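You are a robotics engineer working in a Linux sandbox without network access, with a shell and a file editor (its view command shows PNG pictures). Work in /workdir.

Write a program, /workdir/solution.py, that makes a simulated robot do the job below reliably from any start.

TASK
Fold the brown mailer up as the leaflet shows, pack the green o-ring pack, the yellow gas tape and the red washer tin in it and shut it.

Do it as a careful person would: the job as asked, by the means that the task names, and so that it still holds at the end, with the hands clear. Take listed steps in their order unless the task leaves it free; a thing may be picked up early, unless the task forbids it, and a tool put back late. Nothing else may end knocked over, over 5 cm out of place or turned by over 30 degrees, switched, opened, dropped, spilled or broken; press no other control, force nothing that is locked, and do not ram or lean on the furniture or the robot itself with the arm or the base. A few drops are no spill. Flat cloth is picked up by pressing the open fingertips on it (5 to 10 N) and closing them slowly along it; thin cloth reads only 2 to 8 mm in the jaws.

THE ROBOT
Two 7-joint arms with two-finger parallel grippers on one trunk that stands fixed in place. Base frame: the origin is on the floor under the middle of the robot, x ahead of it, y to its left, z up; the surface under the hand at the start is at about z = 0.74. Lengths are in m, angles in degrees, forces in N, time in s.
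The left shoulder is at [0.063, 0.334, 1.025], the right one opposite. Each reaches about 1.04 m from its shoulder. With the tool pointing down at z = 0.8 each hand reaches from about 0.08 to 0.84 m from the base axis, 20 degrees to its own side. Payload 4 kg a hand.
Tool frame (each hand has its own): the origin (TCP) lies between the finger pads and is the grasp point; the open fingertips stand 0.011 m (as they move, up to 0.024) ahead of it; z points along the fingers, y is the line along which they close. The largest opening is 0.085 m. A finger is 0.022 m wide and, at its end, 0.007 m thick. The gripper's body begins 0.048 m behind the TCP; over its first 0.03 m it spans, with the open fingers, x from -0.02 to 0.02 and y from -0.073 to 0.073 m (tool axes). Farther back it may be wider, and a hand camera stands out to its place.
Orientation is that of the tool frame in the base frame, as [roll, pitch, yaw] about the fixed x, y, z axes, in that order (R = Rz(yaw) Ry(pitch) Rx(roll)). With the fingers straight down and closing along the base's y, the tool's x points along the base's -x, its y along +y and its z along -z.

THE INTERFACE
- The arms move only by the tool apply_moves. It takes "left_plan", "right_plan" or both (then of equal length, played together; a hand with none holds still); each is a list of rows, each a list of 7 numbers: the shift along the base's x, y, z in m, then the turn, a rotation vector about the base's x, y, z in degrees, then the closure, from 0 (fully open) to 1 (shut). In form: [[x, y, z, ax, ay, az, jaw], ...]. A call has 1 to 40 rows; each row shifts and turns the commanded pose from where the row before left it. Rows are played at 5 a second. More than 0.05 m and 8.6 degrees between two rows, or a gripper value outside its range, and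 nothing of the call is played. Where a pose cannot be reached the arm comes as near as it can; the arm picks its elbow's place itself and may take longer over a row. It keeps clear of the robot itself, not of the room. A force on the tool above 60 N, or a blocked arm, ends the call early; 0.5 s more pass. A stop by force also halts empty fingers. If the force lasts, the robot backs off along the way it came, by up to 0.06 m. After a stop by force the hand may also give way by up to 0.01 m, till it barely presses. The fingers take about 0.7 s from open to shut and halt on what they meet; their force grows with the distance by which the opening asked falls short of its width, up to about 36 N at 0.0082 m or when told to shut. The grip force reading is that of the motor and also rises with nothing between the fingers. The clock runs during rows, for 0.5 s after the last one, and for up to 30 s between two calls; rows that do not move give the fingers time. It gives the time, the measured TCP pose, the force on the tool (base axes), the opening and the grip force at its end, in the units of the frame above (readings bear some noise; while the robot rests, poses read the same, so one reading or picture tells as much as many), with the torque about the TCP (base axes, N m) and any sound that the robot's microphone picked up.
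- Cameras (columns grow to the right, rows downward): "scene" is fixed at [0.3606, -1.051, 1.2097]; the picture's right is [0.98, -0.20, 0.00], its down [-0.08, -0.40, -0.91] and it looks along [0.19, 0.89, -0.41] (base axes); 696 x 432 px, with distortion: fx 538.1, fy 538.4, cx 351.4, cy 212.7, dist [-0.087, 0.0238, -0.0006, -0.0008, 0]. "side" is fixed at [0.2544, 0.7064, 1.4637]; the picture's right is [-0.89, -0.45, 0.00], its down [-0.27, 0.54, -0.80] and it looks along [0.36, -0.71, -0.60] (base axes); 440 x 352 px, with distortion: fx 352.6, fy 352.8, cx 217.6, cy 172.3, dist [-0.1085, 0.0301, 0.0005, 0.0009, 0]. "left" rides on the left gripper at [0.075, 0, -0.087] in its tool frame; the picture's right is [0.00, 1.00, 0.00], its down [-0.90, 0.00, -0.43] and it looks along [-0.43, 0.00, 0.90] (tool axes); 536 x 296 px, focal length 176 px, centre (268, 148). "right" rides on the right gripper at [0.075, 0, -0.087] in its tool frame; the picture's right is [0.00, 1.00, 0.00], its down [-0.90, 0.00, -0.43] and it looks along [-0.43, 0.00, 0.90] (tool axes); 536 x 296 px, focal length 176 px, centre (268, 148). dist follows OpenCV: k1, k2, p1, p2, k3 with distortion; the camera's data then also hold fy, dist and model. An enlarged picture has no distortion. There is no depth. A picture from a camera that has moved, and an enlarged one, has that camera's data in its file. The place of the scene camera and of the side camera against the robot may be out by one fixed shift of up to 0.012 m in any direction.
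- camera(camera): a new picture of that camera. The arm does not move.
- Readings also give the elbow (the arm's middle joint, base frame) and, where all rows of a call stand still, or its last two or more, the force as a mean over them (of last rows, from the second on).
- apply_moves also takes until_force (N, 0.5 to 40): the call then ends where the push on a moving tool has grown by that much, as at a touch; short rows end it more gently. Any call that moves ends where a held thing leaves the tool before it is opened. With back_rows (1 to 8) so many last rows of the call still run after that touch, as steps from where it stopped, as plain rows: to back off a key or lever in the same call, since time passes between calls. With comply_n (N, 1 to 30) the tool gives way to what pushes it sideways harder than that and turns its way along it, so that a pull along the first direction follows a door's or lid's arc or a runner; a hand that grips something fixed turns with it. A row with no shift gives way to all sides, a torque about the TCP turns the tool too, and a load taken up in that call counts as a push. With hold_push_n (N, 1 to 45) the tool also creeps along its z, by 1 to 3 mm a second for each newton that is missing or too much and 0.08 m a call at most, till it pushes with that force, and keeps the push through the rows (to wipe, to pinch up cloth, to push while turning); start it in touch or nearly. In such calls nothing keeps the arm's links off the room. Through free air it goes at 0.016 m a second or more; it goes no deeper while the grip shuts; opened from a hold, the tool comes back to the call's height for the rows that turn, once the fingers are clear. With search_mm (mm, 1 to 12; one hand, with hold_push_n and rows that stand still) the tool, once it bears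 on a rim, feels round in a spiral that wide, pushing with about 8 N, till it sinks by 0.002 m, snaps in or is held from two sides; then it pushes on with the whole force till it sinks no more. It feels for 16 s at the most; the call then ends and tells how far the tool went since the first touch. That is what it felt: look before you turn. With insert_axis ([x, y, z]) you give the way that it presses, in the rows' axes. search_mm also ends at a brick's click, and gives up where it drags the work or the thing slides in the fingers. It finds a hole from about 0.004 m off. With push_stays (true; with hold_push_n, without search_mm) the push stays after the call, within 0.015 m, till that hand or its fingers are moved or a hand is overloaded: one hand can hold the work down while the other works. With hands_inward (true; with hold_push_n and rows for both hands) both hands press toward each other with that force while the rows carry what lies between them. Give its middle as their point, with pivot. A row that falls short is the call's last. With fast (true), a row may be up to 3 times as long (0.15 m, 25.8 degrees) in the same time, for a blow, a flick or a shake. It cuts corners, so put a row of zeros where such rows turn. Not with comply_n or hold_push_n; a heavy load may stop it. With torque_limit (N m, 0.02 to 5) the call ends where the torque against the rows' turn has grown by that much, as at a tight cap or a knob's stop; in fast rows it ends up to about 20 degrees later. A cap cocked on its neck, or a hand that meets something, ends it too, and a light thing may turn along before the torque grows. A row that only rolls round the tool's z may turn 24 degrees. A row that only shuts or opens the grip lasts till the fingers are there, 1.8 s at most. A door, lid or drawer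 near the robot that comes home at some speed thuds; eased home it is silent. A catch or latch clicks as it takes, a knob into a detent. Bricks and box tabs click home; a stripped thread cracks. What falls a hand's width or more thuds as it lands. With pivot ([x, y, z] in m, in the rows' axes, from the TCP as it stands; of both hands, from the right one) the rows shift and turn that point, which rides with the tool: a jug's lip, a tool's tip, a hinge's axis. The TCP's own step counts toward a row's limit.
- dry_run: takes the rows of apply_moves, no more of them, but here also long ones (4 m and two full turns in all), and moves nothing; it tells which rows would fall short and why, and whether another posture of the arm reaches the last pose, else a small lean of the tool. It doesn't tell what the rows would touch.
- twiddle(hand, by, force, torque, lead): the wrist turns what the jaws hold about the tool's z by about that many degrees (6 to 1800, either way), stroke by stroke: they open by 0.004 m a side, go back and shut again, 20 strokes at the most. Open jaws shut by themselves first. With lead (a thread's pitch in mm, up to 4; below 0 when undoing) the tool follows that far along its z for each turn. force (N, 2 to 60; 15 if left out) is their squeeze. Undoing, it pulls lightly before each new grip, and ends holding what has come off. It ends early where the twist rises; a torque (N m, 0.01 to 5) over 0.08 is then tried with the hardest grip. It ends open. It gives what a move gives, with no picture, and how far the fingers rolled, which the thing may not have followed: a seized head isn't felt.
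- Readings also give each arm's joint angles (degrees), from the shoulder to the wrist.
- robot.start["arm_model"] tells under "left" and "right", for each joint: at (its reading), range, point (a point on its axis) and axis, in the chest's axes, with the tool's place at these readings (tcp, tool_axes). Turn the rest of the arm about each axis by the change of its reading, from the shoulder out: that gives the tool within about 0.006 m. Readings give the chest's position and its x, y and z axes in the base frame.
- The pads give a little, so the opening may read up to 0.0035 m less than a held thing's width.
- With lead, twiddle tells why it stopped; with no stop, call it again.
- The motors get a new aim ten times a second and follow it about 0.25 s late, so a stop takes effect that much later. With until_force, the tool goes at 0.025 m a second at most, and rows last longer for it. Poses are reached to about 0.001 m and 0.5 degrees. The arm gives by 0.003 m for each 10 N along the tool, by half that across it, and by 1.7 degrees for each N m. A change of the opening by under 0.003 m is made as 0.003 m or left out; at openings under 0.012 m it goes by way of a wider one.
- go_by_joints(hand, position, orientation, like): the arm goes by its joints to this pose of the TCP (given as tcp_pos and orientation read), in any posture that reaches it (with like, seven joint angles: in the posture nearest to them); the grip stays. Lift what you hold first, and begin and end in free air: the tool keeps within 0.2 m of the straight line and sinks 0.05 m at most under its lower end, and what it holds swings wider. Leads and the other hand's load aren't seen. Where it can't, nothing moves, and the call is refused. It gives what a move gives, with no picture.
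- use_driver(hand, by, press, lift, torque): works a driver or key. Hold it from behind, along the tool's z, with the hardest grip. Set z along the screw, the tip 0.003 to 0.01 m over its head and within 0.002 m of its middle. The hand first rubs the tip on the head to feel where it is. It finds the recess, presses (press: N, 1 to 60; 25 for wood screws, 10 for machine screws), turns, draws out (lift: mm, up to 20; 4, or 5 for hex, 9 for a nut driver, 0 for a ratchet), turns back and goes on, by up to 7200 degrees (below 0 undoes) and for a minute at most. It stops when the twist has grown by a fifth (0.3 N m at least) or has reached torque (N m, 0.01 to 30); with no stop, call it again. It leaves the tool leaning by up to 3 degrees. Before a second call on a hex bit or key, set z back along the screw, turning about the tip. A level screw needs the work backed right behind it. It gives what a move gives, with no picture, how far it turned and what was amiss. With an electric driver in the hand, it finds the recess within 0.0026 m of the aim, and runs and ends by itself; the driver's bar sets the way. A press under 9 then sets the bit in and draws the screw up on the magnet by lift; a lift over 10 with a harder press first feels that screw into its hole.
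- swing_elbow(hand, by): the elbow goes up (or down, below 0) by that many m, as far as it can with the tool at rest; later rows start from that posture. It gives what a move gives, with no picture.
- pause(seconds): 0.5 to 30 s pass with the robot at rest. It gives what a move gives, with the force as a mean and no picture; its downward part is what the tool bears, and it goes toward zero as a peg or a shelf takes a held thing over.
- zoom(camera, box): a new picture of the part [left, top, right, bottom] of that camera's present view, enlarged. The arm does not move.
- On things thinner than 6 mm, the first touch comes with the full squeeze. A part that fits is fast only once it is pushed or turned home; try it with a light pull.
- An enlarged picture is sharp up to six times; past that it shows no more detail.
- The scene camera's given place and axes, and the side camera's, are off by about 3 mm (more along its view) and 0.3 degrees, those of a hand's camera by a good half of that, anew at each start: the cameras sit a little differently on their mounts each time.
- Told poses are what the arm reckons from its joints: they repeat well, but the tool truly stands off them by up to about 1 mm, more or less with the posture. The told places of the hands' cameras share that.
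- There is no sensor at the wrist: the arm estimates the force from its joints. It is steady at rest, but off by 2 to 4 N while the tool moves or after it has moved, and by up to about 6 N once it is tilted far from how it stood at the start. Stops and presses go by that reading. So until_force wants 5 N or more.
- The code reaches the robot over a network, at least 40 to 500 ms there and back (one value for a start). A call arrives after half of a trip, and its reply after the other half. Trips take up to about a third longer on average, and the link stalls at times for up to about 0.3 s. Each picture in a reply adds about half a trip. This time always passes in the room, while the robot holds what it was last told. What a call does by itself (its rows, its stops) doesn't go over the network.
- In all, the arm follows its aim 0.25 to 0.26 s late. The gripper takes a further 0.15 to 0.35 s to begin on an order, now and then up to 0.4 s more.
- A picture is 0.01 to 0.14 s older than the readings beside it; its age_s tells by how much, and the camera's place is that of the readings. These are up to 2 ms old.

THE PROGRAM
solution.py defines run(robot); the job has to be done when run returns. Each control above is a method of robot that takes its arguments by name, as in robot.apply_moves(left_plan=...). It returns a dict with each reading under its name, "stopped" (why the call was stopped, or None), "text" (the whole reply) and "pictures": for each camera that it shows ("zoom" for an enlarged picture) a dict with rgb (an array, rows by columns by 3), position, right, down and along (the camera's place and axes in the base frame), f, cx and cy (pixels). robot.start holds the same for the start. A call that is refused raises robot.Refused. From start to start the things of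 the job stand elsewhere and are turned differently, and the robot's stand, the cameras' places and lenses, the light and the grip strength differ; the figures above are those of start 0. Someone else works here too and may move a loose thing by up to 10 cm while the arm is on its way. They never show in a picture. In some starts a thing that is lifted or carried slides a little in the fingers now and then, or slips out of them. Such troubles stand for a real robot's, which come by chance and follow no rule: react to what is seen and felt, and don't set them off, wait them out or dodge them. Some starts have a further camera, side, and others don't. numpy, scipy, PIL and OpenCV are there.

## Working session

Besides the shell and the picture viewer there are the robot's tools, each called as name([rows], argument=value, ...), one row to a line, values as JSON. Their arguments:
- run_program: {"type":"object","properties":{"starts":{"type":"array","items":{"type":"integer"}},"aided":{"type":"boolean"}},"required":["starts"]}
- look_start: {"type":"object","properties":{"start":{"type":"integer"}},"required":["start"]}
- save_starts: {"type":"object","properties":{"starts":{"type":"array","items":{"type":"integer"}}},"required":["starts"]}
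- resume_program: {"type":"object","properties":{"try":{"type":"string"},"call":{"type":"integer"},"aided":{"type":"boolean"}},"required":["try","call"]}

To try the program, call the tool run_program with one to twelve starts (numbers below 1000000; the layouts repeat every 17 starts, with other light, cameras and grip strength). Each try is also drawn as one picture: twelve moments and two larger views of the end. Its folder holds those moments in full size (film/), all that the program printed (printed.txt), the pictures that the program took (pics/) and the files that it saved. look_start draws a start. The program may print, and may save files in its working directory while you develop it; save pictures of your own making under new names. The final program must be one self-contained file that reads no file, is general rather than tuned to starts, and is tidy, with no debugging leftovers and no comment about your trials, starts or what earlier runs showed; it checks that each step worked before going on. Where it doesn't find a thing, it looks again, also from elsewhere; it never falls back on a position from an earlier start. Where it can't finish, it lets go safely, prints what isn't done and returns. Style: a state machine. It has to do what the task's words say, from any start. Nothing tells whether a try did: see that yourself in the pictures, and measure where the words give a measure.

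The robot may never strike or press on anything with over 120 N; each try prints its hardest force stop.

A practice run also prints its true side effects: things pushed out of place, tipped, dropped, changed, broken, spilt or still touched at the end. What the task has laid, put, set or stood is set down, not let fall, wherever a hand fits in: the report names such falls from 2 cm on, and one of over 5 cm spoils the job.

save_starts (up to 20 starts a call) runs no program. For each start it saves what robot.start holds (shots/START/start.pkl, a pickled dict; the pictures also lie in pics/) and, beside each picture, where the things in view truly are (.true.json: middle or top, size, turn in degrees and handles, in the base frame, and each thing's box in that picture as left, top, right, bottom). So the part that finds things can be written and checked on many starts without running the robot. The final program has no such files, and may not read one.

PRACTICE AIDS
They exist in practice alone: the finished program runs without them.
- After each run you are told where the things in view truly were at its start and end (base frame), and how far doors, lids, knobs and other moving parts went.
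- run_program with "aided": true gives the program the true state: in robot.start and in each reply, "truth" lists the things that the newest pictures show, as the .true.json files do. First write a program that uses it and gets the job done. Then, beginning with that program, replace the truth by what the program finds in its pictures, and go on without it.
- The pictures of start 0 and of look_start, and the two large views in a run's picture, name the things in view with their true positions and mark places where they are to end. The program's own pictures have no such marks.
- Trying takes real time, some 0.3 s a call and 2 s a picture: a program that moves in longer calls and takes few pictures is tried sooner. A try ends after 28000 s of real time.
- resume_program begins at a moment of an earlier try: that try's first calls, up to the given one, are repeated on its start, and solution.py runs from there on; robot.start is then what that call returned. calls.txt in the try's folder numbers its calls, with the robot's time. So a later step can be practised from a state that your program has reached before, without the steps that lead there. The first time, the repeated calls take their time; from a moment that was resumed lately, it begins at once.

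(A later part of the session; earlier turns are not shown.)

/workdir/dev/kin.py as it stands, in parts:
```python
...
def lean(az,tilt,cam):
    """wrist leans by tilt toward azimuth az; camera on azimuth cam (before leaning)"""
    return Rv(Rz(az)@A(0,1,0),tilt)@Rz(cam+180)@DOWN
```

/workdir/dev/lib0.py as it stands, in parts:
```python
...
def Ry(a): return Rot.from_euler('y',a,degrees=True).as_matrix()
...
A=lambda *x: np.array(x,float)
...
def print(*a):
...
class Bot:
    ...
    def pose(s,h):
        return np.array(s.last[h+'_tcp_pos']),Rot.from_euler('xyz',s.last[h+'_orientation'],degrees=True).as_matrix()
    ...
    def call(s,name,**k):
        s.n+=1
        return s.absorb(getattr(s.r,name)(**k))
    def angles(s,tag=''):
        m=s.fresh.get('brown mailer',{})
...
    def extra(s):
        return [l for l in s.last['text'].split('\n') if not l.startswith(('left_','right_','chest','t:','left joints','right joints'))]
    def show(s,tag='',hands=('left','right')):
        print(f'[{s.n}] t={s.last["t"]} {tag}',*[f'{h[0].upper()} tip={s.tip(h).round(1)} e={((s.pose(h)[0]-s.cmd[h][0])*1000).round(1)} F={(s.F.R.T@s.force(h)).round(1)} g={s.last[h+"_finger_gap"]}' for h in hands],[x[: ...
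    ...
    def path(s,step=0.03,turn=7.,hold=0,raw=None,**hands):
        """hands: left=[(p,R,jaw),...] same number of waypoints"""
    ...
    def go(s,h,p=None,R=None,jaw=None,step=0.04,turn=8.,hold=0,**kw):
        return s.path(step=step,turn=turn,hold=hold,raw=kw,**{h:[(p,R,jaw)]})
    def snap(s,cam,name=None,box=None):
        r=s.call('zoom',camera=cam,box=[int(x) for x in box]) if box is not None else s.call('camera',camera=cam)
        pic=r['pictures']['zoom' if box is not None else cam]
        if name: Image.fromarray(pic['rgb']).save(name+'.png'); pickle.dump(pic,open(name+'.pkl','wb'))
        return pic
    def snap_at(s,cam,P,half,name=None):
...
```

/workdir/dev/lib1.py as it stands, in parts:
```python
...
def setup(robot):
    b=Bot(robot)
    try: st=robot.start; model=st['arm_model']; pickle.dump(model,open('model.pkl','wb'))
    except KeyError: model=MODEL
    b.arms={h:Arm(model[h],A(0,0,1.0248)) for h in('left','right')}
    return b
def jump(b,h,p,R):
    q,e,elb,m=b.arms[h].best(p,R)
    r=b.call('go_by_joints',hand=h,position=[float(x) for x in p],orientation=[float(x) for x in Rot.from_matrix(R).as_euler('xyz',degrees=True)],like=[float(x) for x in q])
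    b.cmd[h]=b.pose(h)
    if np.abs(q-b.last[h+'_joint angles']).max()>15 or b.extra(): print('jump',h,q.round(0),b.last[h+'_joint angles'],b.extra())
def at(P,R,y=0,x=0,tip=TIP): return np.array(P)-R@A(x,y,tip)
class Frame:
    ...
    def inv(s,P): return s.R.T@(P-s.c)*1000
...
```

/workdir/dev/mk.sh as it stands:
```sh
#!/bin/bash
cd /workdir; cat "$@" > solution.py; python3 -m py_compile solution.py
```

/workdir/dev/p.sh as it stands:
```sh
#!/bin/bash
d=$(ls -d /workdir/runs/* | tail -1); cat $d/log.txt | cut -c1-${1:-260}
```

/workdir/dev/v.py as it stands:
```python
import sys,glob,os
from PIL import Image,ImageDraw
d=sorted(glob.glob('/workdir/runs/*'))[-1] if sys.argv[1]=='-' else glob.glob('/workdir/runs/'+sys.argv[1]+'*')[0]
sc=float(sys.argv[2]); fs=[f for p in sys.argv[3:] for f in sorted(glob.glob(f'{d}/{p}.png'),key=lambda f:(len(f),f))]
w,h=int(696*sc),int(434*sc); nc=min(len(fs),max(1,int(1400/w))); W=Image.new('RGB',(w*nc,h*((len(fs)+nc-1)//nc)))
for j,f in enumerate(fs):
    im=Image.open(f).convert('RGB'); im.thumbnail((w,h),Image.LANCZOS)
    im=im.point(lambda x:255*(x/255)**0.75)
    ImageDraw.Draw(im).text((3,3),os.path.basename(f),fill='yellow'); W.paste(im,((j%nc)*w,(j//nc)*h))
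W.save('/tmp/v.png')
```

View /tmp/v.png

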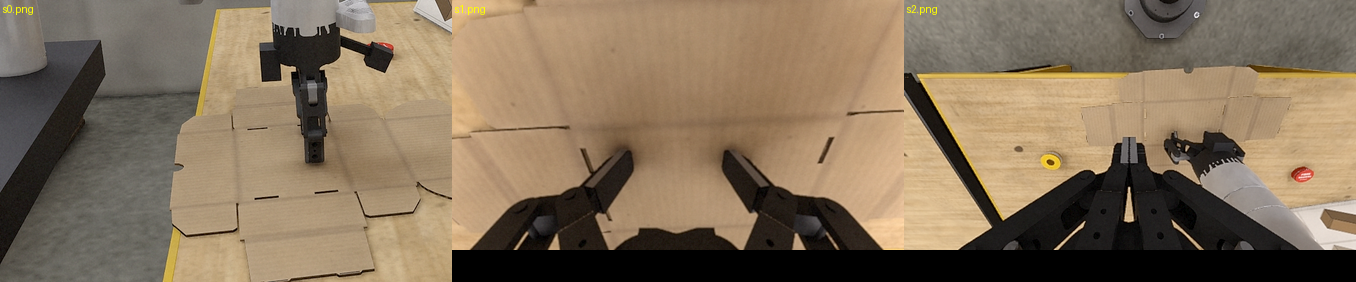

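View /tmp/o.png

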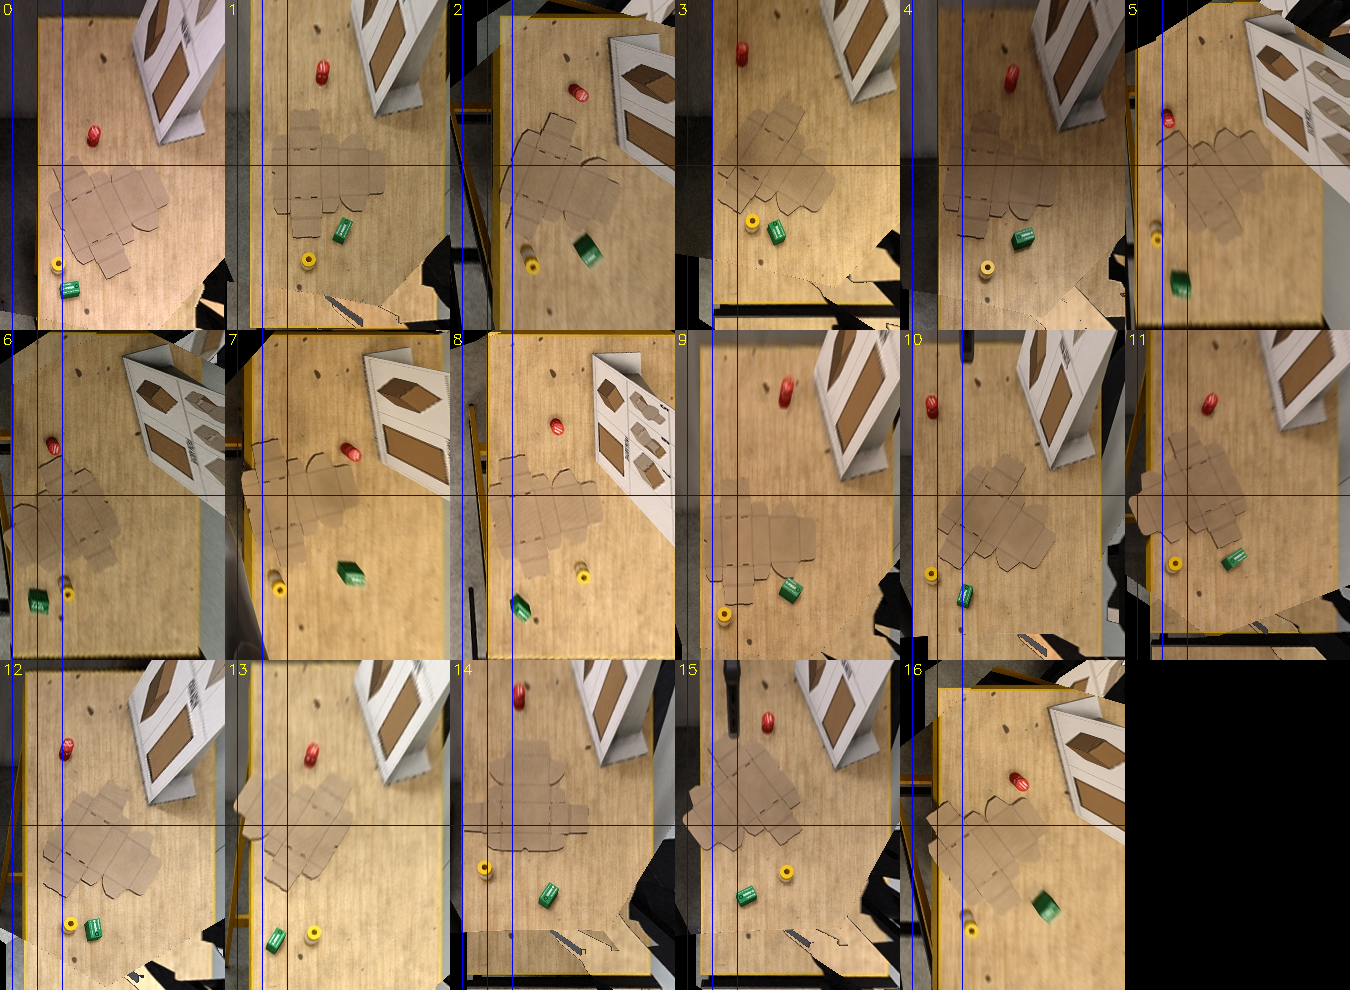

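```bash
cd /workdir; cat >> dev/lib1.py <<'E'
def tf(b):
    T=b.fresh if 'brown mailer' in b.fresh else b.things
    m=T['brown mailer']; yaw=m['yaw']
    return Frame(m['centre'],yaw)
def cs(a): return np.cos(np.radians(a)),np.sin(np.radians(a))
E
cat > dev/e2.py <<'E'
def run(robot):
    b=setup(robot); b.F=tf(b)
    p=b.pose('left')[0]
    b.go('left',p+A(-0.035,0,0),step=0.01,hold=2,hold_push_n=12,push_stays=True); b.show(); b.angles()
    F=b.F=tf(b)
    R=lean(180,45,-90); s=np.sign(R[2,1]); u=45
    G=lambda v,w: at(F(u,v,w),R,y=s*0.007)
    def C(a,r=52): c,n=cs(a); return (G(-59-r*c-1.5*n,1.5+r*n-1.5*c),)
    jump(b,'right',G(-150,60),R); b.go('right',G(-150,-25)); b.go('right',C(-25)[0]); b.show()
    b.snap_at('scene',F(0,-60,40),0.2,f's0')
    last=-25
    for top in (30,60,90,105,120,135,150):
        b.path(step=0.01,hold=2,right=[C(a) for a in np.arange(last,top+1,5)]); b.show(top,['right']); b.angles('held')
        if top in(90,135): b.snap_at('scene',F(0,-60,40),0.2,f's{top}')
        last=max(-25,top-80)
        b.path(step=0.01,hold=2,right=[C(a) for a in np.arange(top,last-1,-5)]); b.angles('free')
        b.call('pause',seconds=10); b.angles('later')
E
dev/mk.sh dev/lib0.py dev/kin.py dev/lib1.py dev/e2.py
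```

```text
(no output)
```

resume_program(try="010_start1", call=6, aided=true)

```text
start 1: the program ran to its end; ended at 174 s after 29 calls; force stops 6, the hardest at 78 N; side effects: mailer is still touched; picture: runs/011_start1/film.png
truly, at the start (base frame, m): brown mailer middle [0.564, -0.061, 0.741], turned -89.0 degrees; green o-ring pack middle [0.703, -0.289, 0.748], turned 65.0 degrees; brown mailer inside top [0.568, -0.061, 0.743], turned -89.0 degrees; yellow gas tape middle [0.573, -0.407, 0.748], turned -91.0 degrees; red washer tin middle [0.624, 0.303, 0.748], turned 99.0 degrees; brown mailer left front ear middle [0.469, 0.058, 0.741], turned to -0.0 degrees (shut 90.0, open 0.0); brown mailer left outer wall middle [0.561, 0.072, 0.741], turned to -0.0 degrees (shut 90.0, open 0.0); brown mailer left wall top middle [0.56, 0.11, 0.741], turned to 0.0 degrees (shut 90.0, open 0.0); brown mailer left inner wall middle [0.559, 0.147, 0.741], turned to 0.0 degrees (shut 90.0, open 0.0); brown mailer front wall middle [0.47, -0.063, 0.741], turned to 0.0 degrees (shut 90.0, open 0.0); brown mailer right inner wall middle [0.568, -0.269, 0.741], turned to 0.0 degrees (shut 90.0, open 0.0); brown mailer right front ear middle [0.474, -0.184, 0.741], turned to -0.0 degrees (shut 90.0, open 0.0); brown mailer right wall top middle [0.568, -0.232, 0.741], turned to 0.0 degrees (shut 90.0, open 0.0); brown mailer right outer wall middle [0.567, -0.194, 0.741], turned to -0.0 degrees (shut 90.0, open 0.0); brown mailer left back ear middle [0.653, 0.062, 0.741], turned to 0.0 degrees (shut 90.0, open 0.0); brown mailer back wall middle [0.657, -0.059, 0.741], turned to -0.0 degrees (shut 90.0, open 0.0)
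truly, at the end (base frame, m): brown mailer middle [0.542, -0.061, 0.741], turned -88.0 degrees; green o-ring pack middle [0.703, -0.289, 0.748], turned 65.0 degrees; brown mailer inside top [0.546, -0.061, 0.743], turned -88.0 degrees; yellow gas tape middle [0.573, -0.407, 0.748], turned -91.0 degrees; red washer tin middle [0.624, 0.303, 0.748], turned 99.0 degrees; brown mailer back wall middle [0.635, -0.058, 0.741], turned to -0.0 degrees (shut 90.0, open 0.0); brown mailer front wall middle [0.449, -0.065, 0.741], turned to -0.0 degrees (shut 90.0, open 0.0); brown mailer right front ear middle [0.454, -0.186, 0.742], turned to 0.1 degrees (shut 90.0, open 0.0); brown mailer left outer wall middle [0.537, 0.072, 0.741], turned to -0.0 degrees (shut 90.0, open 0.0); brown mailer left back ear middle [0.629, 0.064, 0.742], turned to 0.0 degrees (shut 90.0, open 0.0); brown mailer right outer wall middle [0.547, -0.194, 0.742], turned to 0.0 degrees (shut 90.0, open 0.0); brown mailer right back ear middle [0.638, -0.179, 0.742], turned to 0.0 degrees (shut 90.0, open 0.0); brown mailer left wall top middle [0.535, 0.11, 0.741], turned to 0.0 degrees (shut 90.0, open 0.0); brown mailer lid middle [0.727, -0.054, 0.741], turned to 0.0 degrees (shut 90.0, open 0.0); brown mailer left front ear middle [0.445, 0.057, 0.742], turned to 0.0 degrees (shut 90.0, open 0.0); brown mailer right wall top middle [0.548, -0.232, 0.742], turned to -0.0 degrees (shut 90.0, open 0.0)
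truly, parts that move: brown mailer left front ear turns from 90 (shut) to 0 (open) degrees: -0 at the start, -0 to -0 on the way, 0 at the end; brown mailer left outer wall turns from 90 (shut) to 0 (open) degrees: -0 at the start, -0 to -0 on the way, -0 at the end; brown mailer left wall top turns from 90 (shut) to 0 (open) degrees: 0 at the start, 0 to 0 on the way, 0 at the end; brown mailer left inner wall turns from 90 (shut) to 0 (open) degrees: 0 at the start, 0 to 0 on the way, -0 at the end; brown mailer front wall turns from 90 (shut) to 0 (open) degrees: 0 at the start, 0 to 0 on the way, -0 at the end; brown mailer right inner wall turns from 90 (shut) to 0 (open) degrees: 0 at the start, 0 to 0 on the way, 0 at the end; brown mailer right front ear turns from 90 (shut) to 0 (open) degrees: -0 at the start, -0 to 0.1 on the way, 0.1 at the end; brown mailer right wall top turns from 90 (shut) to 0 (open) degrees: 0 at the start, 0 to 0 on the way, -0 at the end
```

```bash
cd /workdir; dev/p.sh 120; python3 dev/v.py - 0.65 's*'
```

```text
[1] t=23.2  L tip=[-19.9   5.6 -11.4] e=[0. 0. 0.] F=[ 0.9  6.3 11.3] g=0.0868 R tip=[ 129.6 -180.3  219.4] e=[ 0.5 -0.1
[1]  [0.536, -0.063, 0.741] -88.0 0 bw=0 fw=0 lbe=0 lfe=0 liw=-0 llw=0 low=0 lwt=-0 lid=-0 rbe=0 row=0
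jump right [ 61.  41.  -9. 143. -64. -53. -96.] [22.6, 78.3, -77.6, 144.8, -76.5, -116.9, -75.6] []
[3] t=37.9 STOP R tip=[  44.2 -152.2    6.3] e=[0. 0. 0.] F=[ 2.2  0.6 11. ] g=0.0084 ['stops so far: 1, the hardest at 
[4] t=38.9 STOP R tip=[  42.2 -141.2    4.2] e=[0. 0. 0.] F=[ 2.1 -1.9  4.3] g=0.0 ['stops so far: 2, the hardest at 71 
[4] t=38.9  L tip=[-19.4  34.3 -10.5] e=[ 0.4 -1.5  0.9] F=[1.3 1.  2.3] g=0.0856 R tip=[  42.2 -141.2    4.2] e=[0. 0. 
[7] t=41.0 STOP R tip=[  41.1 -131.9    4.3] e=[0. 0. 0.] F=[ 2.4 -4.9  7.9] g=0.0 ['stops so far: 3, the hardest at 71 
[7] t=41.0 30 R tip=[  41.1 -131.9    4.3] e=[0. 0. 0.] F=[ 2.4 -4.9  7.9] g=0.0 ['stops so far: 3, the hardest at 71 N'
[7] held [0.536, -0.062, 0.741] -88.0 0 bw=-0 fw=0 lbe=0 lfe=0 llw=0 low=0 lwt=-0 lid=0 rbe=0 rfe=0 row=0
[8] t=44.2 STOP R tip=[  43.9 -113.6    7.5] e=[0. 0. 0.] F=[ 0.4 -2.4  5. ] g=0.0 ['stops so far: 4, the hardest at 71 
[8] free [0.537, -0.062, 0.741] -88.0 0 bw=-0 fw=-0 lbe=0 lfe=0 llw=0 low=0 lwt=-0 lid=0 rbe=0 rfe=0 row=0
[9] later [0.537, -0.062, 0.741] -88.0 0 bw=-0 fw=-0 lbe=0 lfe=0 llw=0 low=0 lwt=-0 lid=0 rbe=0 rfe=0 row=0
[10] t=56.2 STOP R tip=[  43.9 -113.1    7.6] e=[0. 0. 0.] F=[ 2.6 -2.9  6.1] g=0.0 ['stops so far: 5, the hardest at 78
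[10] t=56.2 60 R tip=[  43.9 -113.1    7.6] e=[0. 0. 0.] F=[ 2.6 -2.9  6.1] g=0.0 ['stops so far: 5, the hardest at 78 N
[10] held [0.539, -0.062, 0.742] -88.0 0 bw=0 fw=-0 lbe=0 lfe=0 llw=0 low=0 lwt=-0 lid=0 rbe=0 rfe=0 row=0
[11] t=61.1 STOP R tip=[  44.3 -112.9    7.4] e=[0. 0. 0.] F=[ 0.  -2.1  2.6] g=0.0 ['stops so far: 6, the hardest at 78
[11] free [0.54, -0.061, 0.742] -88.0 0 bw=0 fw=-0 lbe=0 lfe=0 llw=0 low=0 lwt=-0 lid=0 rbe=0 rfe=0 row=0
[12] later [0.54, -0.061, 0.742] -88.0 0 bw=0 fw=-0 lbe=0 lfe=0 llw=0 low=0 lwt=-0 lid=-0 rbe=0 rfe=0 row=0
[13] t=77.7 90 R tip=[ 44.5 -63.1  50.1] e=[ 0.1  0.1 -1. ] F=[ 1.3 -0.3 -0. ] g=0.0 ['stops so far: 6, the hardest at 7
[13] held [0.542, -0.061, 0.741] -88.0 0 bw=-0 fw=-0 lbe=0 lfe=0 low=0 lwt=-0 lid=0 rbe=0 rfe=0 row=0 rwt=-0
[15] free [0.542, -0.061, 0.741] -88.0 0 bw=-0 fw=-0 lbe=0 lfe=0 llw=0 low=0 lwt=-0 lid=0 rbe=0 rfe=0 row=0
[16] later [0.542, -0.061, 0.741] -88.0 0 bw=-0 fw=-0 lbe=0 lfe=0 llw=0 low=0 lwt=-0 lid=0 rbe=0 rfe=0 row=0
[17] t=98.1 105 R tip=[ 45.  -49.4  49.6] e=[ 0.3 -0.4 -0.1] F=[-0.4 -0.7  0.4] g=0.0 ['stops so far: 6, the hardest at 
[17] held [0.542, -0.061, 0.741] -88.0 0 bw=-0 fw=-0 lbe=0 lfe=0 low=0 lwt=-0 lid=0 rbe=0 rfe=0 row=0 rwt=-0
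[18] free [0.542, -0.061, 0.741] -88.0 0 bw=-0 fw=-0 lbe=0 lfe=0 llw=0 low=0 lwt=-0 lid=0 rbe=0 rfe=0 row=0
[19] later [0.542, -0.061, 0.741] -88.0 0 bw=-0 fw=-0 lbe=0 lfe=0 llw=0 low=0 lwt=-0 lid=0 rbe=0 rfe=0 row=0
[20] t=118.2 120 R tip=[ 45.  -36.7  44.4] e=[ 0.3 -0.3 -0.5] F=[-0.1 -1.3  0.9] g=0.0 ['stops so far: 6, the hardest at
[20] held [0.542, -0.061, 0.741] -88.0 0 bw=-0 fw=-0 lbe=0 lfe=0 low=0 lwt=-0 lid=0 rbe=0 rfe=0 row=0 rwt=-0
[21] free [0.542, -0.061, 0.741] -88.0 0 bw=-0 fw=-0 lbe=0 lfe=0 llw=0 low=0 lwt=-0 lid=0 rbe=0 rfe=0 row=0
[22] later [0.542, -0.061, 0.741] -88.0 0 bw=-0 fw=-0 lbe=0 lfe=0 llw=0 low=0 lwt=-0 lid=0 rbe=0 rfe=0 row=0
[23] t=138.2 135 R tip=[ 44.8 -25.6  36.5] e=[ 0.4 -0.2 -0.5] F=[-0.2 -2.   0.3] g=0.0 ['stops so far: 6, the hardest at
[23] held [0.542, -0.061, 0.741] -88.0 0 bw=-0 fw=-0 lbe=0 lfe=0 low=0 lwt=-0 lid=0 rbe=0 rfe=0 row=0 rwt=-0
[25] free [0.542, -0.061, 0.741] -88.0 0 bw=-0 fw=-0 lbe=0 lfe=0 low=0 lwt=-0 lid=0 rbe=0 rfe=0 row=0 rwt=-0
[26] later [0.542, -0.061, 0.741] -88.0 0 bw=-0 fw=-0 lbe=0 lfe=0 low=-0 lwt=0 lid=0 rbe=0 rfe=0 row=0 rwt=-0
[27] t=158.6 150 R tip=[ 44.8 -17.6  25.7] e=[-0.1 -0.2 -0.7] F=[ 1.2 -0.9 -0.2] g=0.0 ['stops so far: 6, the hardest at
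[27] held [0.542, -0.061, 0.741] -88.0 0 bw=-0 fw=-0 lbe=0 lfe=0 low=-0 lwt=0 lid=0 rbe=0 rfe=0 row=0 rwt=-0
[28] free [0.542, -0.061, 0.741] -88.0 0 bw=-0 fw=-0 lbe=0 lfe=0 low=-0 lwt=0 lid=0 rbe=0 rfe=0 row=0 rwt=-0
[29] later [0.542, -0.061, 0.741] -88.0 0 bw=-0 fw=-0 lbe=0 lfe=0 low=-0 lwt=0 lid=0 rbe=0 rfe=0 row=0 rwt=-0
```

View /tmp/v.png

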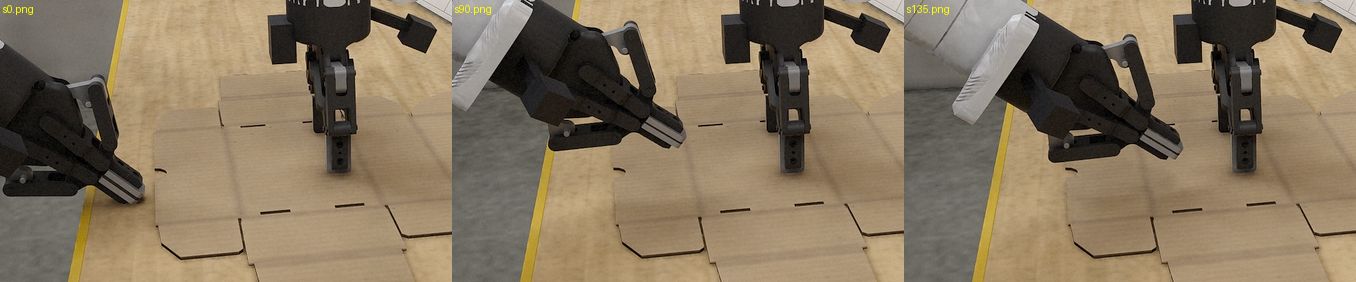

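```bash
cd /workdir; cat runs/010_start1/calls.txt; grep -m1 -o "stops so far.*" runs/011_start1/log.txt; cat dev/lib0.py | sed -n 14,95p
```

```text
1 1.6 s apply_moves
2 11.1 s go_by_joints
3 15.5 s go_by_joints
4 16.7 s apply_moves
5 19.1 s apply_moves
6 21.3 s apply_moves
7 24.8 s apply_moves
8 24.9 s camera
9 25.1 s zoom
10 25.4 s camera
11 25.7 s camera
stops so far: 1, the hardest at 71 N', 'stopped in row 3 (right hand): the force on the tool passed its limit at 71 N (the readings are from after the stop); the commande']
def print(*a):
    _log.write(' '.join(str(x) for x in a)+'\n'); _log.flush()
class Bot:
    def __init__(s,robot):
        s.r=robot; s.last=robot.start; s.n=0
        s.jaw={h:float(np.clip(1-s.last[h+'_finger_gap']/0.085,0,1)) for h in('left','right')}
        for h in s.jaw:
            if s.jaw[h]>0.97: s.jaw[h]=1.
        s.cmd={h:s.pose(h) for h in s.jaw}
        s.cams=dict(robot.start.get('pictures',{})); s.things={}; s.absorb(s.last)
    def pose(s,h):
        return np.array(s.last[h+'_tcp_pos']),Rot.from_euler('xyz',s.last[h+'_orientation'],degrees=True).as_matrix()
    def force(s,h): return np.array(s.last.get(h+'_mean force',s.last[h+'_ft_force']))
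    def absorb(s,r):
        if 'left_tcp_pos' in r: s.last=r
        if 'truth' in r:
            s.fresh={t['name'].replace('brown mailer ',''):t for t in r['truth']}
            s.things.update(s.fresh)
        return r
    def call(s,name,**k):
        s.n+=1
        return s.absorb(getattr(s.r,name)(**k))
    def angles(s,tag=''):
        m=s.fresh.get('brown mailer',{})
        print(f'[{s.n}] {tag}',m.get('centre'),m.get('yaw'),m.get('tilt'),' '.join((''.join(w[0] for w in n.split()) if ' ' in n else n)+'=%.0f'%t['now'] for n,t in sorted(s.fresh.items()) if 'now' in t))
    def extra(s):
        return [l for l in s.last['text'].split('\n') if not l.startswith(('left_','right_','chest','t:','left joints','right joints'))]
    def show(s,tag='',hands=('left','right')):
        print(f'[{s.n}] t={s.last["t"]} {tag}',*[f'{h[0].upper()} tip={s.tip(h).round(1)} e={((s.pose(h)[0]-s.cmd[h][0])*1000).round(1)} F={(s.F.R.T@s.force(h)).round(1)} g={s.last[h+"_finger_gap"]}' for h in hands],[x[:130] for x in s.extra() if 'by as much as was asked' not in x] or '')
    def tip(s,h):
        p,R=s.pose(h); return s.F.inv(p+R[:,2]*0.024)
    def path(s,step=0.03,turn=7.,hold=0,raw=None,**hands):
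        """hands: left=[(p,R,jaw),...] same number of waypoints"""
        kw=raw or {}
        n=len(next(iter(hands.values())))
        rows={h:[] for h in hands}; cur={h:(*s.cmd[h],s.jaw[h]) for h in hands}; marks=[]
        for i in range(n):
            tg={}
            for h in hands:
                w=tuple(hands[h][i])+(None,)*3
                tg[h]=tuple(c if x is None else x for x,c in zip(w,cur[h]))
            d={h:(np.array(tg[h][0])-cur[h][0],Rot.from_matrix(tg[h][1]@cur[h][1].T).as_rotvec(degrees=True)) for h in hands}
            k=max(1,*[int(np.ceil(max(np.linalg.norm(a)/step,np.linalg.norm(b)/turn)-1e-6)) for a,b in d.values()])
            for h in hands:
                for j in range(k):
                    rows[h].append([*(d[h][0]/k),*(d[h][1]/k),float(cur[h][2]+(tg[h][2]-cur[h][2])*(j+1)/k)])
                cur[h]=(np.array(tg[h][0],float),tg[h][1],tg[h][2])
        for h in hands: rows[h]+=[[0,0,0,0,0,0,float(cur[h][2])]]*hold
        N=len(rows[h])
        for i in range(0,N,40):
            r=s.call('apply_moves',**{h+'_plan':[[float(x) for x in q] for q in rows[h][i:i+40]] for h in hands},**kw)
            short='out of reach' in r['text']
            if r['stopped'] or short: break
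        for h in hands:
            s.jaw[h]=cur[h][2]
            s.cmd[h]=s.pose(h) if (r['stopped'] or short or 'hold_push_n' in kw or 'comply_n' in kw) else cur[h][:2]
        if short or (r['stopped'] and 'by as much as was asked' not in r['stopped']): s.show('STOP',list(hands))
        return r
    def go(s,h,p=None,R=None,jaw=None,step=0.04,turn=8.,hold=0,**kw):
        return s.path(step=step,turn=turn,hold=hold,raw=kw,**{h:[(p,R,jaw)]})
    def snap(s,cam,name=None,box=None):
        r=s.call('zoom',camera=cam,box=[int(x) for x in box]) if box is not None else s.call('camera',camera=cam)
        pic=r['pictures']['zoom' if box is not None else cam]
        if name: Image.fromarray(pic['rgb']).save(name+'.png'); pickle.dump(pic,open(name+'.pkl','wb'))
        return pic
    def snap_at(s,cam,P,half,name=None):
        if cam in('left','right'):
            p,R=s.pose(cam); c=dict(position=p+R@A(.075,0,-.087),right=R@A(0,1,0),down=R@A(-.902,0,-.431),along=R@A(-.431,0,.902),f=175.8,cx=268,cy=148,rgb=np.zeros((296,536)))
        else:
            if cam not in s.cams: s.cams[cam]=s.snap(cam)
            c=s.cams[cam]
        d=np.array(P)-c['position']; z=d@c['along']
        x,y=c['cx']+c['f']*(d@c['right'])/z,c['cy']+c['f']*(d@c['down'])/z; w=half*c['f']/z
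        H,W=c['rgb'].shape[:2]
        return s.snap(cam,name,[max(0,x-w),max(0,y-w*H/W),min(W,x+w),min(H,y+w*H/W)])
```

```bash
cd /workdir; python3 - <<'E'
s=open('dev/lib0.py').read()
s=s.replace("s.show('STOP',list(hands))\n","s.show('STOP',list(hands)); print(s.extra()); s.snap('scene','fail'); raise Halt\n")
s=s.replace("class Bot:","class Halt(Exception): pass\ndef run(robot):\n    try: main(robot)\n    except Halt: print('HALT')\nclass Bot:")
s=s.replace("print(f'[{s.n}] {tag}',m.get","print(f'{s.last[\"t\"]} {tag}',m.get").replace("print(f'[{s.n}] t={s.last[\"t\"]} {tag}'","print(f'{s.last[\"t\"]} {tag}'")
open('dev/lib0.py','w').write(s)
s=open('dev/e2.py').read()
s=s.replace('def run(','def main(').replace("A(-0.035,0,0)","A(-0.04,0.07,0)").replace("lean(180,45,-90)","lean(180,35,-90)").replace("u=45","u=30").replace("        b.call('pause',seconds=10); b.angles('later')\n","        if top in(90,150): b.call('pause',seconds=20); b.angles('later')\n")
open('dev/e2.py','w').write(s)
E
dev/mk.sh dev/lib0.py dev/kin.py dev/lib1.py dev/e2.py
```

```text
(no output)
```

resume_program(try="010_start1", call=8, aided=true)

```text
start 1: the program ran to its end; ended at 142 s after 23 calls; force stops 0; side effects: mailer is still touched; picture: runs/012_start1/film.png
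truly, at the start (base frame, m): brown mailer middle [0.564, -0.061, 0.741], turned -89.0 degrees; green o-ring pack middle [0.703, -0.289, 0.748], turned 65.0 degrees; brown mailer inside top [0.568, -0.061, 0.743], turned -89.0 degrees; yellow gas tape middle [0.573, -0.407, 0.748], turned -91.0 degrees; red washer tin middle [0.624, 0.303, 0.748], turned 99.0 degrees; brown mailer left front ear middle [0.469, 0.058, 0.741], turned to -0.0 degrees (shut 90.0, open 0.0); brown mailer left outer wall middle [0.561, 0.072, 0.741], turned to -0.0 degrees (shut 90.0, open 0.0); brown mailer left wall top middle [0.56, 0.11, 0.741], turned to 0.0 degrees (shut 90.0, open 0.0); brown mailer left inner wall middle [0.559, 0.147, 0.741], turned to 0.0 degrees (shut 90.0, open 0.0); brown mailer front wall middle [0.47, -0.063, 0.741], turned to 0.0 degrees (shut 90.0, open 0.0); brown mailer right inner wall middle [0.568, -0.269, 0.741], turned to 0.0 degrees (shut 90.0, open 0.0); brown mailer right front ear middle [0.474, -0.184, 0.741], turned to -0.0 degrees (shut 90.0, open 0.0); brown mailer right wall top middle [0.568, -0.232, 0.741], turned to 0.0 degrees (shut 90.0, open 0.0); brown mailer right outer wall middle [0.567, -0.194, 0.741], turned to -0.0 degrees (shut 90.0, open 0.0); brown mailer left back ear middle [0.653, 0.062, 0.741], turned to 0.0 degrees (shut 90.0, open 0.0); brown mailer back wall middle [0.657, -0.059, 0.741], turned to -0.0 degrees (shut 90.0, open 0.0)
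truly, at the end (base frame, m): brown mailer middle [0.433, -0.014, 0.741], turned -86.0 degrees; green o-ring pack middle [0.703, -0.289, 0.748], turned 65.0 degrees; brown mailer inside top [0.437, -0.013, 0.743], turned -86.0 degrees; yellow gas tape middle [0.573, -0.407, 0.748], turned -91.0 degrees; red washer tin middle [0.624, 0.303, 0.748], turned 99.0 degrees; brown mailer front wall middle [0.365, -0.018, 0.775], turned to 74.9 degrees (shut 90.0, open 0.0); brown mailer back wall middle [0.526, -0.007, 0.741], turned to 0.0 degrees (shut 90.0, open 0.0); brown mailer left outer wall middle [0.424, 0.119, 0.742], turned to 0.0 degrees (shut 90.0, open 0.0); brown mailer right front ear middle [0.373, -0.139, 0.773], turned to -1.1 degrees (shut 90.0, open 0.0); brown mailer left back ear middle [0.517, 0.114, 0.742], turned to 0.1 degrees (shut 90.0, open 0.0); brown mailer left front ear middle [0.357, 0.103, 0.773], turned to -1.1 degrees (shut 90.0, open 0.0); brown mailer left wall top middle [0.422, 0.157, 0.742], turned to -0.0 degrees (shut 90.0, open 0.0); brown mailer right outer wall middle [0.442, -0.146, 0.742], turned to 0.0 degrees (shut 90.0, open 0.0); brown mailer lid middle [0.618, -0.001, 0.741], turned to -0.0 degrees (shut 90.0, open 0.0); brown mailer left inner wall middle [0.419, 0.194, 0.742], turned to -0.0 degrees (shut 90.0, open 0.0); brown mailer right back ear middle [0.533, -0.129, 0.742], turned to 0.0 degrees (shut 90.0, open 0.0)
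truly, parts that move: brown mailer left front ear turns from 90 (shut) to 0 (open) degrees: -0 at the start, -9.2 to -0 on the way, -1.1 at the end; brown mailer left outer wall turns from 90 (shut) to 0 (open) degrees: -0 at the start, -0 to 0.4 on the way, 0 at the end; brown mailer left wall top turns from 90 (shut) to 0 (open) degrees: 0 at the start, 0 to 0 on the way, -0 at the end; brown mailer left inner wall turns from 90 (shut) to 0 (open) degrees: 0 at the start, 0 to 0 on the way, -0 at the end; brown mailer front wall turns from 90 (shut) to 0 (open) degrees: 0 at the start, 0 to 139.7 on the way, 74.9 at the end; brown mailer right inner wall turns from 90 (shut) to 0 (open) degrees: 0 at the start, 0 to 0 on the way, 0 at the end; brown mailer right front ear turns from 90 (shut) to 0 (open) degrees: -0 at the start, -9.2 to -0 on the way, -1.1 at the end; brown mailer right wall top turns from 90 (shut) to 0 (open) degrees: 0 at the start, 0 to 0 on the way, -0 at the end
```

```bash
cd /workdir; dev/p.sh 110; python3 dev/v.py - 0.65 's*'
```

```text
27.8  L tip=[-90.   -8.7 -11.5] e=[0. 0. 0.] F=[ 2.6  3.7 11.7] g=0.0868 R tip=[125.5 -86.7 219.4] e=[ 0.  -0.
27.8  [0.428, -0.016, 0.741] -88.0 0 bw=0 fw=0 lbe=0 lfe=0 liw=-0 llw=0 low=0 lwt=-0 lid=-0 rbe=0 row=0
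35.7  L tip=[-42.9  28.4 -11.7] e=[ 2.3  2.3 -0.2] F=[-0.3  6.4 14.3] g=0.0868 R tip=[  30.4 -115.2  -25.6] e=
39.5 30 R tip=[  29.4 -111.4   23.4] e=[-0.8  0.3  1.3] F=[-0.3 -3.3 -2.5] g=0.0 
39.5 held [0.434, -0.014, 0.744] -86.0 2 bw=2 fw=32 lbe=0 lfe=0 liw=-0 low=0 lwt=-0 lid=-0 rbe=0 rfe=0 row=0
42.9 free [0.433, -0.014, 0.741] -86.0 0 bw=0 fw=13 lbe=0 lfe=0 liw=-0 low=0 lwt=-0 lid=-0 rbe=0 rfe=0 row=0
47.5 60 R tip=[ 28.9 -92.3  42.8] e=[-0.3  0.8  1.1] F=[-0.1 -4.1 -3.2] g=0.0 
47.5 held [0.433, -0.014, 0.743] -86.0 1 bw=1 fw=57 lbe=0 lfe=0 liw=-0 low=0 lwt=-0 lid=-0 rbe=0 rfe=0 row=0
51.9 free [0.433, -0.014, 0.741] -86.0 0 bw=0 fw=27 lbe=0 lfe=0 liw=-0 low=0 lwt=-0 lid=-0 rbe=0 rfe=0 row=0
57.6 90 R tip=[ 28.9 -67.1  51.4] e=[-0.9  0.8  2. ] F=[-0.7 -4.5  0.5] g=0.0 
57.6 held [0.433, -0.014, 0.741] -86.0 0 bw=0 fw=83 lbe=0 lfe=0 liw=-0 low=0 lwt=-0 lid=-0 rbe=0 rfe=0 row=0
62.3 free [0.433, -0.014, 0.741] -86.0 0 bw=0 fw=42 lbe=0 lfe=0 liw=-0 low=0 lwt=-0 lid=-0 rbe=0 rfe=0 row=0
83.0 later [0.433, -0.014, 0.741] -86.0 0 bw=0 fw=42 lbe=0 lfe=0 liw=-0 low=0 lwt=-0 lid=-0 rbe=0 rfe=0 row=0
88.0 105 R tip=[ 29.1 -53.7  50.1] e=[-1.   0.6  2. ] F=[ 0.7 -4.3  1.2] g=0.0 
88.0 held [0.433, -0.014, 0.741] -86.0 0 bw=0 fw=96 lbe=0 lfe=0 liw=-0 low=0 lwt=-0 lid=-0 rfe=0 row=0 rwt=-0
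92.4 free [0.433, -0.014, 0.741] -86.0 0 bw=0 fw=48 lbe=0 lfe=0 liw=-0 low=0 lwt=-0 lid=-0 rbe=0 rfe=0 row=0
97.4 120 R tip=[ 29.1 -40.4  45.2] e=[-0.4  0.6  2. ] F=[-0.1 -3.1  2.6] g=0.0 
97.4 held [0.433, -0.014, 0.741] -86.0 0 bw=0 fw=111 lbe=0 lfe=0 liw=-0 low=0 lwt=-0 lid=-0 rfe=0 row=0 rwt=-0
101.8 free [0.433, -0.014, 0.741] -86.0 0 bw=0 fw=56 lbe=0 lfe=0 liw=-0 low=0 lwt=-0 lid=-0 rbe=0 rfe=0 row=0
106.8 135 R tip=[ 29.  -29.6  37.7] e=[-0.7  0.7  2.3] F=[ 0.  -2.4  4.4] g=0.0 
106.8 held [0.433, -0.014, 0.741] -86.0 0 bw=0 fw=126 lbe=0 lfe=0 liw=-0 low=0 lwt=-0 lid=-0 rfe=0 row=0 rwt=-
111.6 free [0.433, -0.014, 0.741] -86.0 0 bw=0 fw=66 lbe=0 lfe=0 liw=-0 low=0 lwt=-0 lid=-0 rbe=0 rfe=0 row=0
116.6 150 R tip=[ 28.9 -21.7  29.6] e=[-1.3  0.7  4.8] F=[ 1.2 -5.9 10.3] g=0.0 
116.6 held [0.433, -0.014, 0.741] -86.0 0 bw=0 fw=140 lbe=0 lfe=-9 low=0 lwt=-0 lid=-0 rbe=0 rfe=-9 row=0 rwt=
121.0 free [0.433, -0.014, 0.741] -86.0 0 bw=0 fw=75 lbe=0 lfe=-1 liw=-0 low=0 lwt=-0 lid=-0 rbe=0 rfe=-1 row=
141.6 later [0.433, -0.014, 0.741] -86.0 0 bw=0 fw=75 lbe=0 lfe=-1 liw=-0 low=0 lwt=-0 lid=-0 rbe=0 rfe=-1 row
```

View /tmp/v.png

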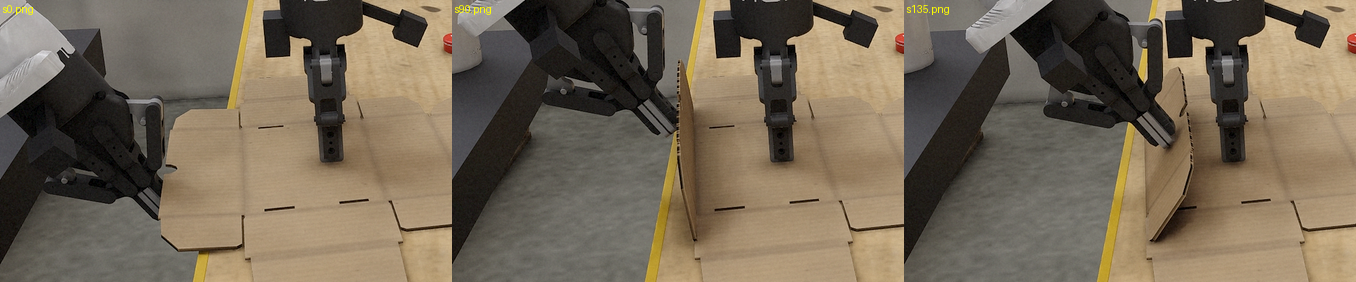

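```bash
cd /workdir; cat > dev/e2.py <<'E'
def main(robot):
    b=setup(robot); F=b.F=tf(b)
    RL=lean(60,0,60); RL=lean(0,0,0)
    b.path(left=[(None,None,0.)],right=[(None,None,0.)])
    jump(b,'left',at(F(20,0,100),RL),lean(0,0,90)); RL=lean(0,0,90)
    b.go('left',at(F(20,0,6),RL,tip=.011))
    b.go('left',hold=8,hold_push_n=25,push_stays=True); b.show(); b.angles()
    jump(b,'right',F(220,0,100),lean(0,0,180))
    def trial(name,R,jaw,tip,push=5,step=0.002,v=0,lift=0.3):
        F=b.F=tf(b)
        s=-np.sign(R[1,1]); y=s*0.0425*(1-jaw); e=240
        G=lambda u,w: at(F(u,v,w),R,y=y,tip=tip)
        b.go('right',G(e+8,40),R,jaw,hold=2)
        b.go('right',G(e+8,6),R)
        b.go('right',G(e+8,-8),R,step=0.002,until_force=5)
        p=b.pose('right')[0]; w0=F.inv(p+R@A(0,y,tip))[2]
        b.go('right',G(e+8,w0+lift),R)
        b.go('right',G(e-push,w0+lift),R,step=0.002,hold=2); b.show(name+' w0=%.1f'%w0,['right'])
        L=90
        def P(a): return G(e-push-L*(1-np.cos(np.radians(a))),w0+lift+L*np.sin(np.radians(a)))
        b.path(step=step,hold=2,right=[(P(a),) for a in (3,6,10,15)]); b.show(name,['right']); b.snap_at('scene',F(200,0,20),0.12,f's_{name}'); b.angles()
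        b.go('right',G(e+10,40)); b.angles('after')
        R0=lean(0,0,180)
        if b.fresh['right inner wall']['centre'][2]>0.743:
            b.go('right',at(F(200,0,30),R0),R0,1.); b.go('right',at(F(200,0,-1),R0),step=0.01); b.go('right',at(F(200,0,30),R0)); b.angles('flat')
    trial('pad3',lean(-90,3,180),0.,0.011)
    trial('pad8',lean(-90,8,180),0.,0.011)
    trial('pad15',lean(-90,15,180),0.,0.011)
    trial('pad3c',Ry(-15)@lean(-90,3,180),0.,0.011)
E
dev/mk.sh dev/lib0.py dev/kin.py dev/lib1.py dev/e2.py; tail -4 runs/012_start1/calls.txt
```

```text
28 111.6 s apply_moves
29 116.6 s apply_moves
30 121.0 s apply_moves
31 141.6 s pause
```

run_program(starts=[1], aided=true)

```text
start 1: the program ran to its end; ended at 72 s after 37 calls; force stops 0; side effects: mailer is still touched; picture: runs/013_start1/film.png
truly, at the start (base frame, m): brown mailer middle [0.564, -0.061, 0.741], turned -89.0 degrees; green o-ring pack middle [0.703, -0.289, 0.748], turned 65.0 degrees; brown mailer inside top [0.568, -0.061, 0.743], turned -89.0 degrees; yellow gas tape middle [0.573, -0.407, 0.748], turned -91.0 degrees; red washer tin middle [0.624, 0.303, 0.748], turned 99.0 degrees; brown mailer left front ear middle [0.469, 0.058, 0.741], turned to -0.0 degrees (shut 90.0, open 0.0); brown mailer left outer wall middle [0.561, 0.072, 0.741], turned to -0.0 degrees (shut 90.0, open 0.0); brown mailer left wall top middle [0.56, 0.11, 0.741], turned to 0.0 degrees (shut 90.0, open 0.0); brown mailer left inner wall middle [0.559, 0.147, 0.741], turned to 0.0 degrees (shut 90.0, open 0.0); brown mailer front wall middle [0.47, -0.063, 0.741], turned to 0.0 degrees (shut 90.0, open 0.0); brown mailer right inner wall middle [0.568, -0.269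, 0.741], turned to 0.0 degrees (shut 90.0, open 0.0); brown mailer right front ear middle [0.474, -0.184, 0.741], turned to -0.0 degrees (shut 90.0, open 0.0); brown mailer right wall top middle [0.568, -0.232, 0.741], turned to 0.0 degrees (shut 90.0, open 0.0); brown mailer right outer wall middle [0.567, -0.194, 0.741], turned to -0.0 degrees (shut 90.0, open 0.0); brown mailer left back ear middle [0.653, 0.062, 0.741], turned to 0.0 degrees (shut 90.0, open 0.0); brown mailer back wall middle [0.657, -0.059, 0.741], turned to -0.0 degrees (shut 90.0, open 0.0)
truly, at the end (base frame, m): brown mailer middle [0.565, -0.062, 0.741], turned -89.0 degrees; green o-ring pack middle [0.703, -0.289, 0.748], turned 65.0 degrees; brown mailer inside top [0.569, -0.062, 0.743], turned -89.0 degrees; yellow gas tape middle [0.573, -0.407, 0.748], turned -91.0 degrees; red washer tin middle [0.624, 0.303, 0.748], turned 99.0 degrees; brown mailer right inner wall middle [0.57, -0.27, 0.742], turned to 0.3 degrees (shut 90.0, open 0.0); brown mailer right wall top middle [0.569, -0.233, 0.742], turned to 0.1 degrees (shut 90.0, open 0.0); brown mailer right outer wall middle [0.568, -0.195, 0.742], turned to 0.0 degrees (shut 90.0, open 0.0); brown mailer back wall middle [0.658, -0.059, 0.741], turned to -0.0 degrees (shut 90.0, open 0.0); brown mailer front wall middle [0.472, -0.064, 0.742], turned to 0.0 degrees (shut 90.0, open 0.0); brown mailer right front ear middle [0.476, -0.185, 0.742], turned to 0.0 degrees (shut 90.0, open 0.0); brown mailer right back ear middle [0.66, -0.181, 0.742], turned to 0.0 degrees (shut 90.0, open 0.0); brown mailer left outer wall middle [0.562, 0.071, 0.742], turned to 0.0 degrees (shut 90.0, open 0.0); brown mailer left back ear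 middle [0.654, 0.062, 0.742], turned to 0.0 degrees (shut 90.0, open 0.0); brown mailer left front ear middle [0.47, 0.057, 0.742], turned to 0.0 degrees (shut 90.0, open 0.0); brown mailer lid middle [0.75, -0.057, 0.742], turned to 0.0 degrees (shut 90.0, open 0.0)
truly, parts that move: brown mailer left front ear turns from 90 (shut) to 0 (open) degrees: -0 at the start, -0 to -0 on the way, 0 at the end; brown mailer left outer wall turns from 90 (shut) to 0 (open) degrees: -0 at the start, -0 to -0 on the way, 0 at the end; brown mailer left wall top turns from 90 (shut) to 0 (open) degrees: 0 at the start, 0 to 0 on the way, 0 at the end; brown mailer left inner wall turns from 90 (shut) to 0 (open) degrees: 0 at the start, 0 to 0 on the way, 0 at the end; brown mailer front wall turns from 90 (shut) to 0 (open) degrees: 0 at the start, 0 to 0 on the way, 0 at the end; brown mailer right inner wall turns from 90 (shut) to 0 (open) degrees: 0 at the start, 0 to 9.6 on the way, 0.3 at the end; brown mailer right front ear turns from 90 (shut) to 0 (open) degrees: -0 at the start, -0 to -0 on the way, 0 at the end; brown mailer right wall top turns from 90 (shut) to 0 (open) degrees: 0 at the start, 0 to 9.6 on the way, 0.1 at the end
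```

```bash
cd /workdir; dev/p.sh 140; python3 dev/v.py - 0.5 's*'
```

```text
19.1  L tip=[ 20.5   1.1 -10.9] e=[0. 0. 0.] F=[-5.8 -3.6 19.9] g=0.0856 R tip=[ 249.7 -124.7  316.4] e=[-0.5  0.2  0.5] F=[ 0.  -1.4 -0.8] 
19.1  [0.564, -0.062, 0.741] -89.0 0 bw=-0 fw=0 lbe=0 lfe=0 low=0 lid=0 rbe=0 rfe=0 riw=-0 row=0 rwt=-0
30.0 pad3 w0=-0.2 R tip=[197.2   1.  -11.1] e=[ 0.4 -5.2 -0.4] F=[9.3 0.2 0.5] g=0.0856 
33.9 pad3 R tip=[193.4   0.9  12. ] e=[ 0.4 -4.5 -0.6] F=[ 6.  -2.1  1. ] g=0.0856 
33.9  [0.564, -0.062, 0.741] -89.0 0 bw=-0 fw=0 lbe=0 lfe=0 low=0 lid=-0 rbe=0 rfe=0 riw=10 row=-0 rwt=10
35.8 after [0.565, -0.062, 0.741] -89.0 0 bw=-0 fw=0 lbe=0 lfe=0 low=0 lid=0 rbe=0 rfe=0 riw=0 row=0 rwt=0
42.7 pad8 w0=0.5 R tip=[196.1   1.1  -6.6] e=[ 0.5 -5.  -0.4] F=[ 8.  -1.1  0.3] g=0.0853 
46.5 pad8 R tip=[192.5   1.1  16.4] e=[ 0.5 -4.5 -0.7] F=[ 6.2 -1.6  1.2] g=0.0856 
46.5  [0.565, -0.062, 0.741] -89.0 0 bw=-0 fw=0 lbe=0 lfe=0 low=0 lid=-0 rbe=0 rfe=0 riw=9 row=1 rwt=9
47.9 after [0.565, -0.062, 0.741] -89.0 0 bw=-0 fw=0 lbe=0 lfe=0 low=0 lid=0 rbe=0 rfe=0 riw=0 row=0 rwt=0
55.2 pad15 w0=0.9 R tip=[195.5   0.2  -1. ] e=[-0.4 -4.7 -0.6] F=[10.2 -1.9 -0. ] g=0.0856 
59.0 pad15 R tip=[191.5   0.2  22. ] e=[-0.4 -3.9 -0.9] F=[ 6.6 -0.7 -0.1] g=0.0856 
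59.0  [0.565, -0.062, 0.741] -89.0 0 bw=-0 fw=0 lbe=0 lfe=0 low=0 lid=-0 rbe=0 rfe=0 riw=10 row=0 rwt=10
60.2 after [0.565, -0.062, 0.741] -89.0 0 bw=-0 fw=0 lbe=0 lfe=0 low=0 lid=-0 rbe=0 rfe=0 riw=0 row=0 rwt=0
67.3 pad3c w0=2.5 R tip=[197.3   3.7  -7.6] e=[ 0.2 -5.4  0. ] F=[ 8.9 -0.1 -1. ] g=0.0853 
71.2 pad3c R tip=[193.4   3.7  15.7] e=[ 0.3 -4.5  0. ] F=[ 7.4 -2.8 -1.3] g=0.0856 
71.2  [0.565, -0.062, 0.741] -89.0 0 bw=-0 fw=0 lbe=0 lfe=0 low=0 lid=-0 rbe=0 rfe=0 riw=9 row=1 rwt=9
72.4 after [0.565, -0.062, 0.741] -89.0 0 bw=-0 fw=0 lbe=0 lfe=0 low=0 lid=0 rbe=0 rfe=0 riw=0 row=0 rwt=0
```

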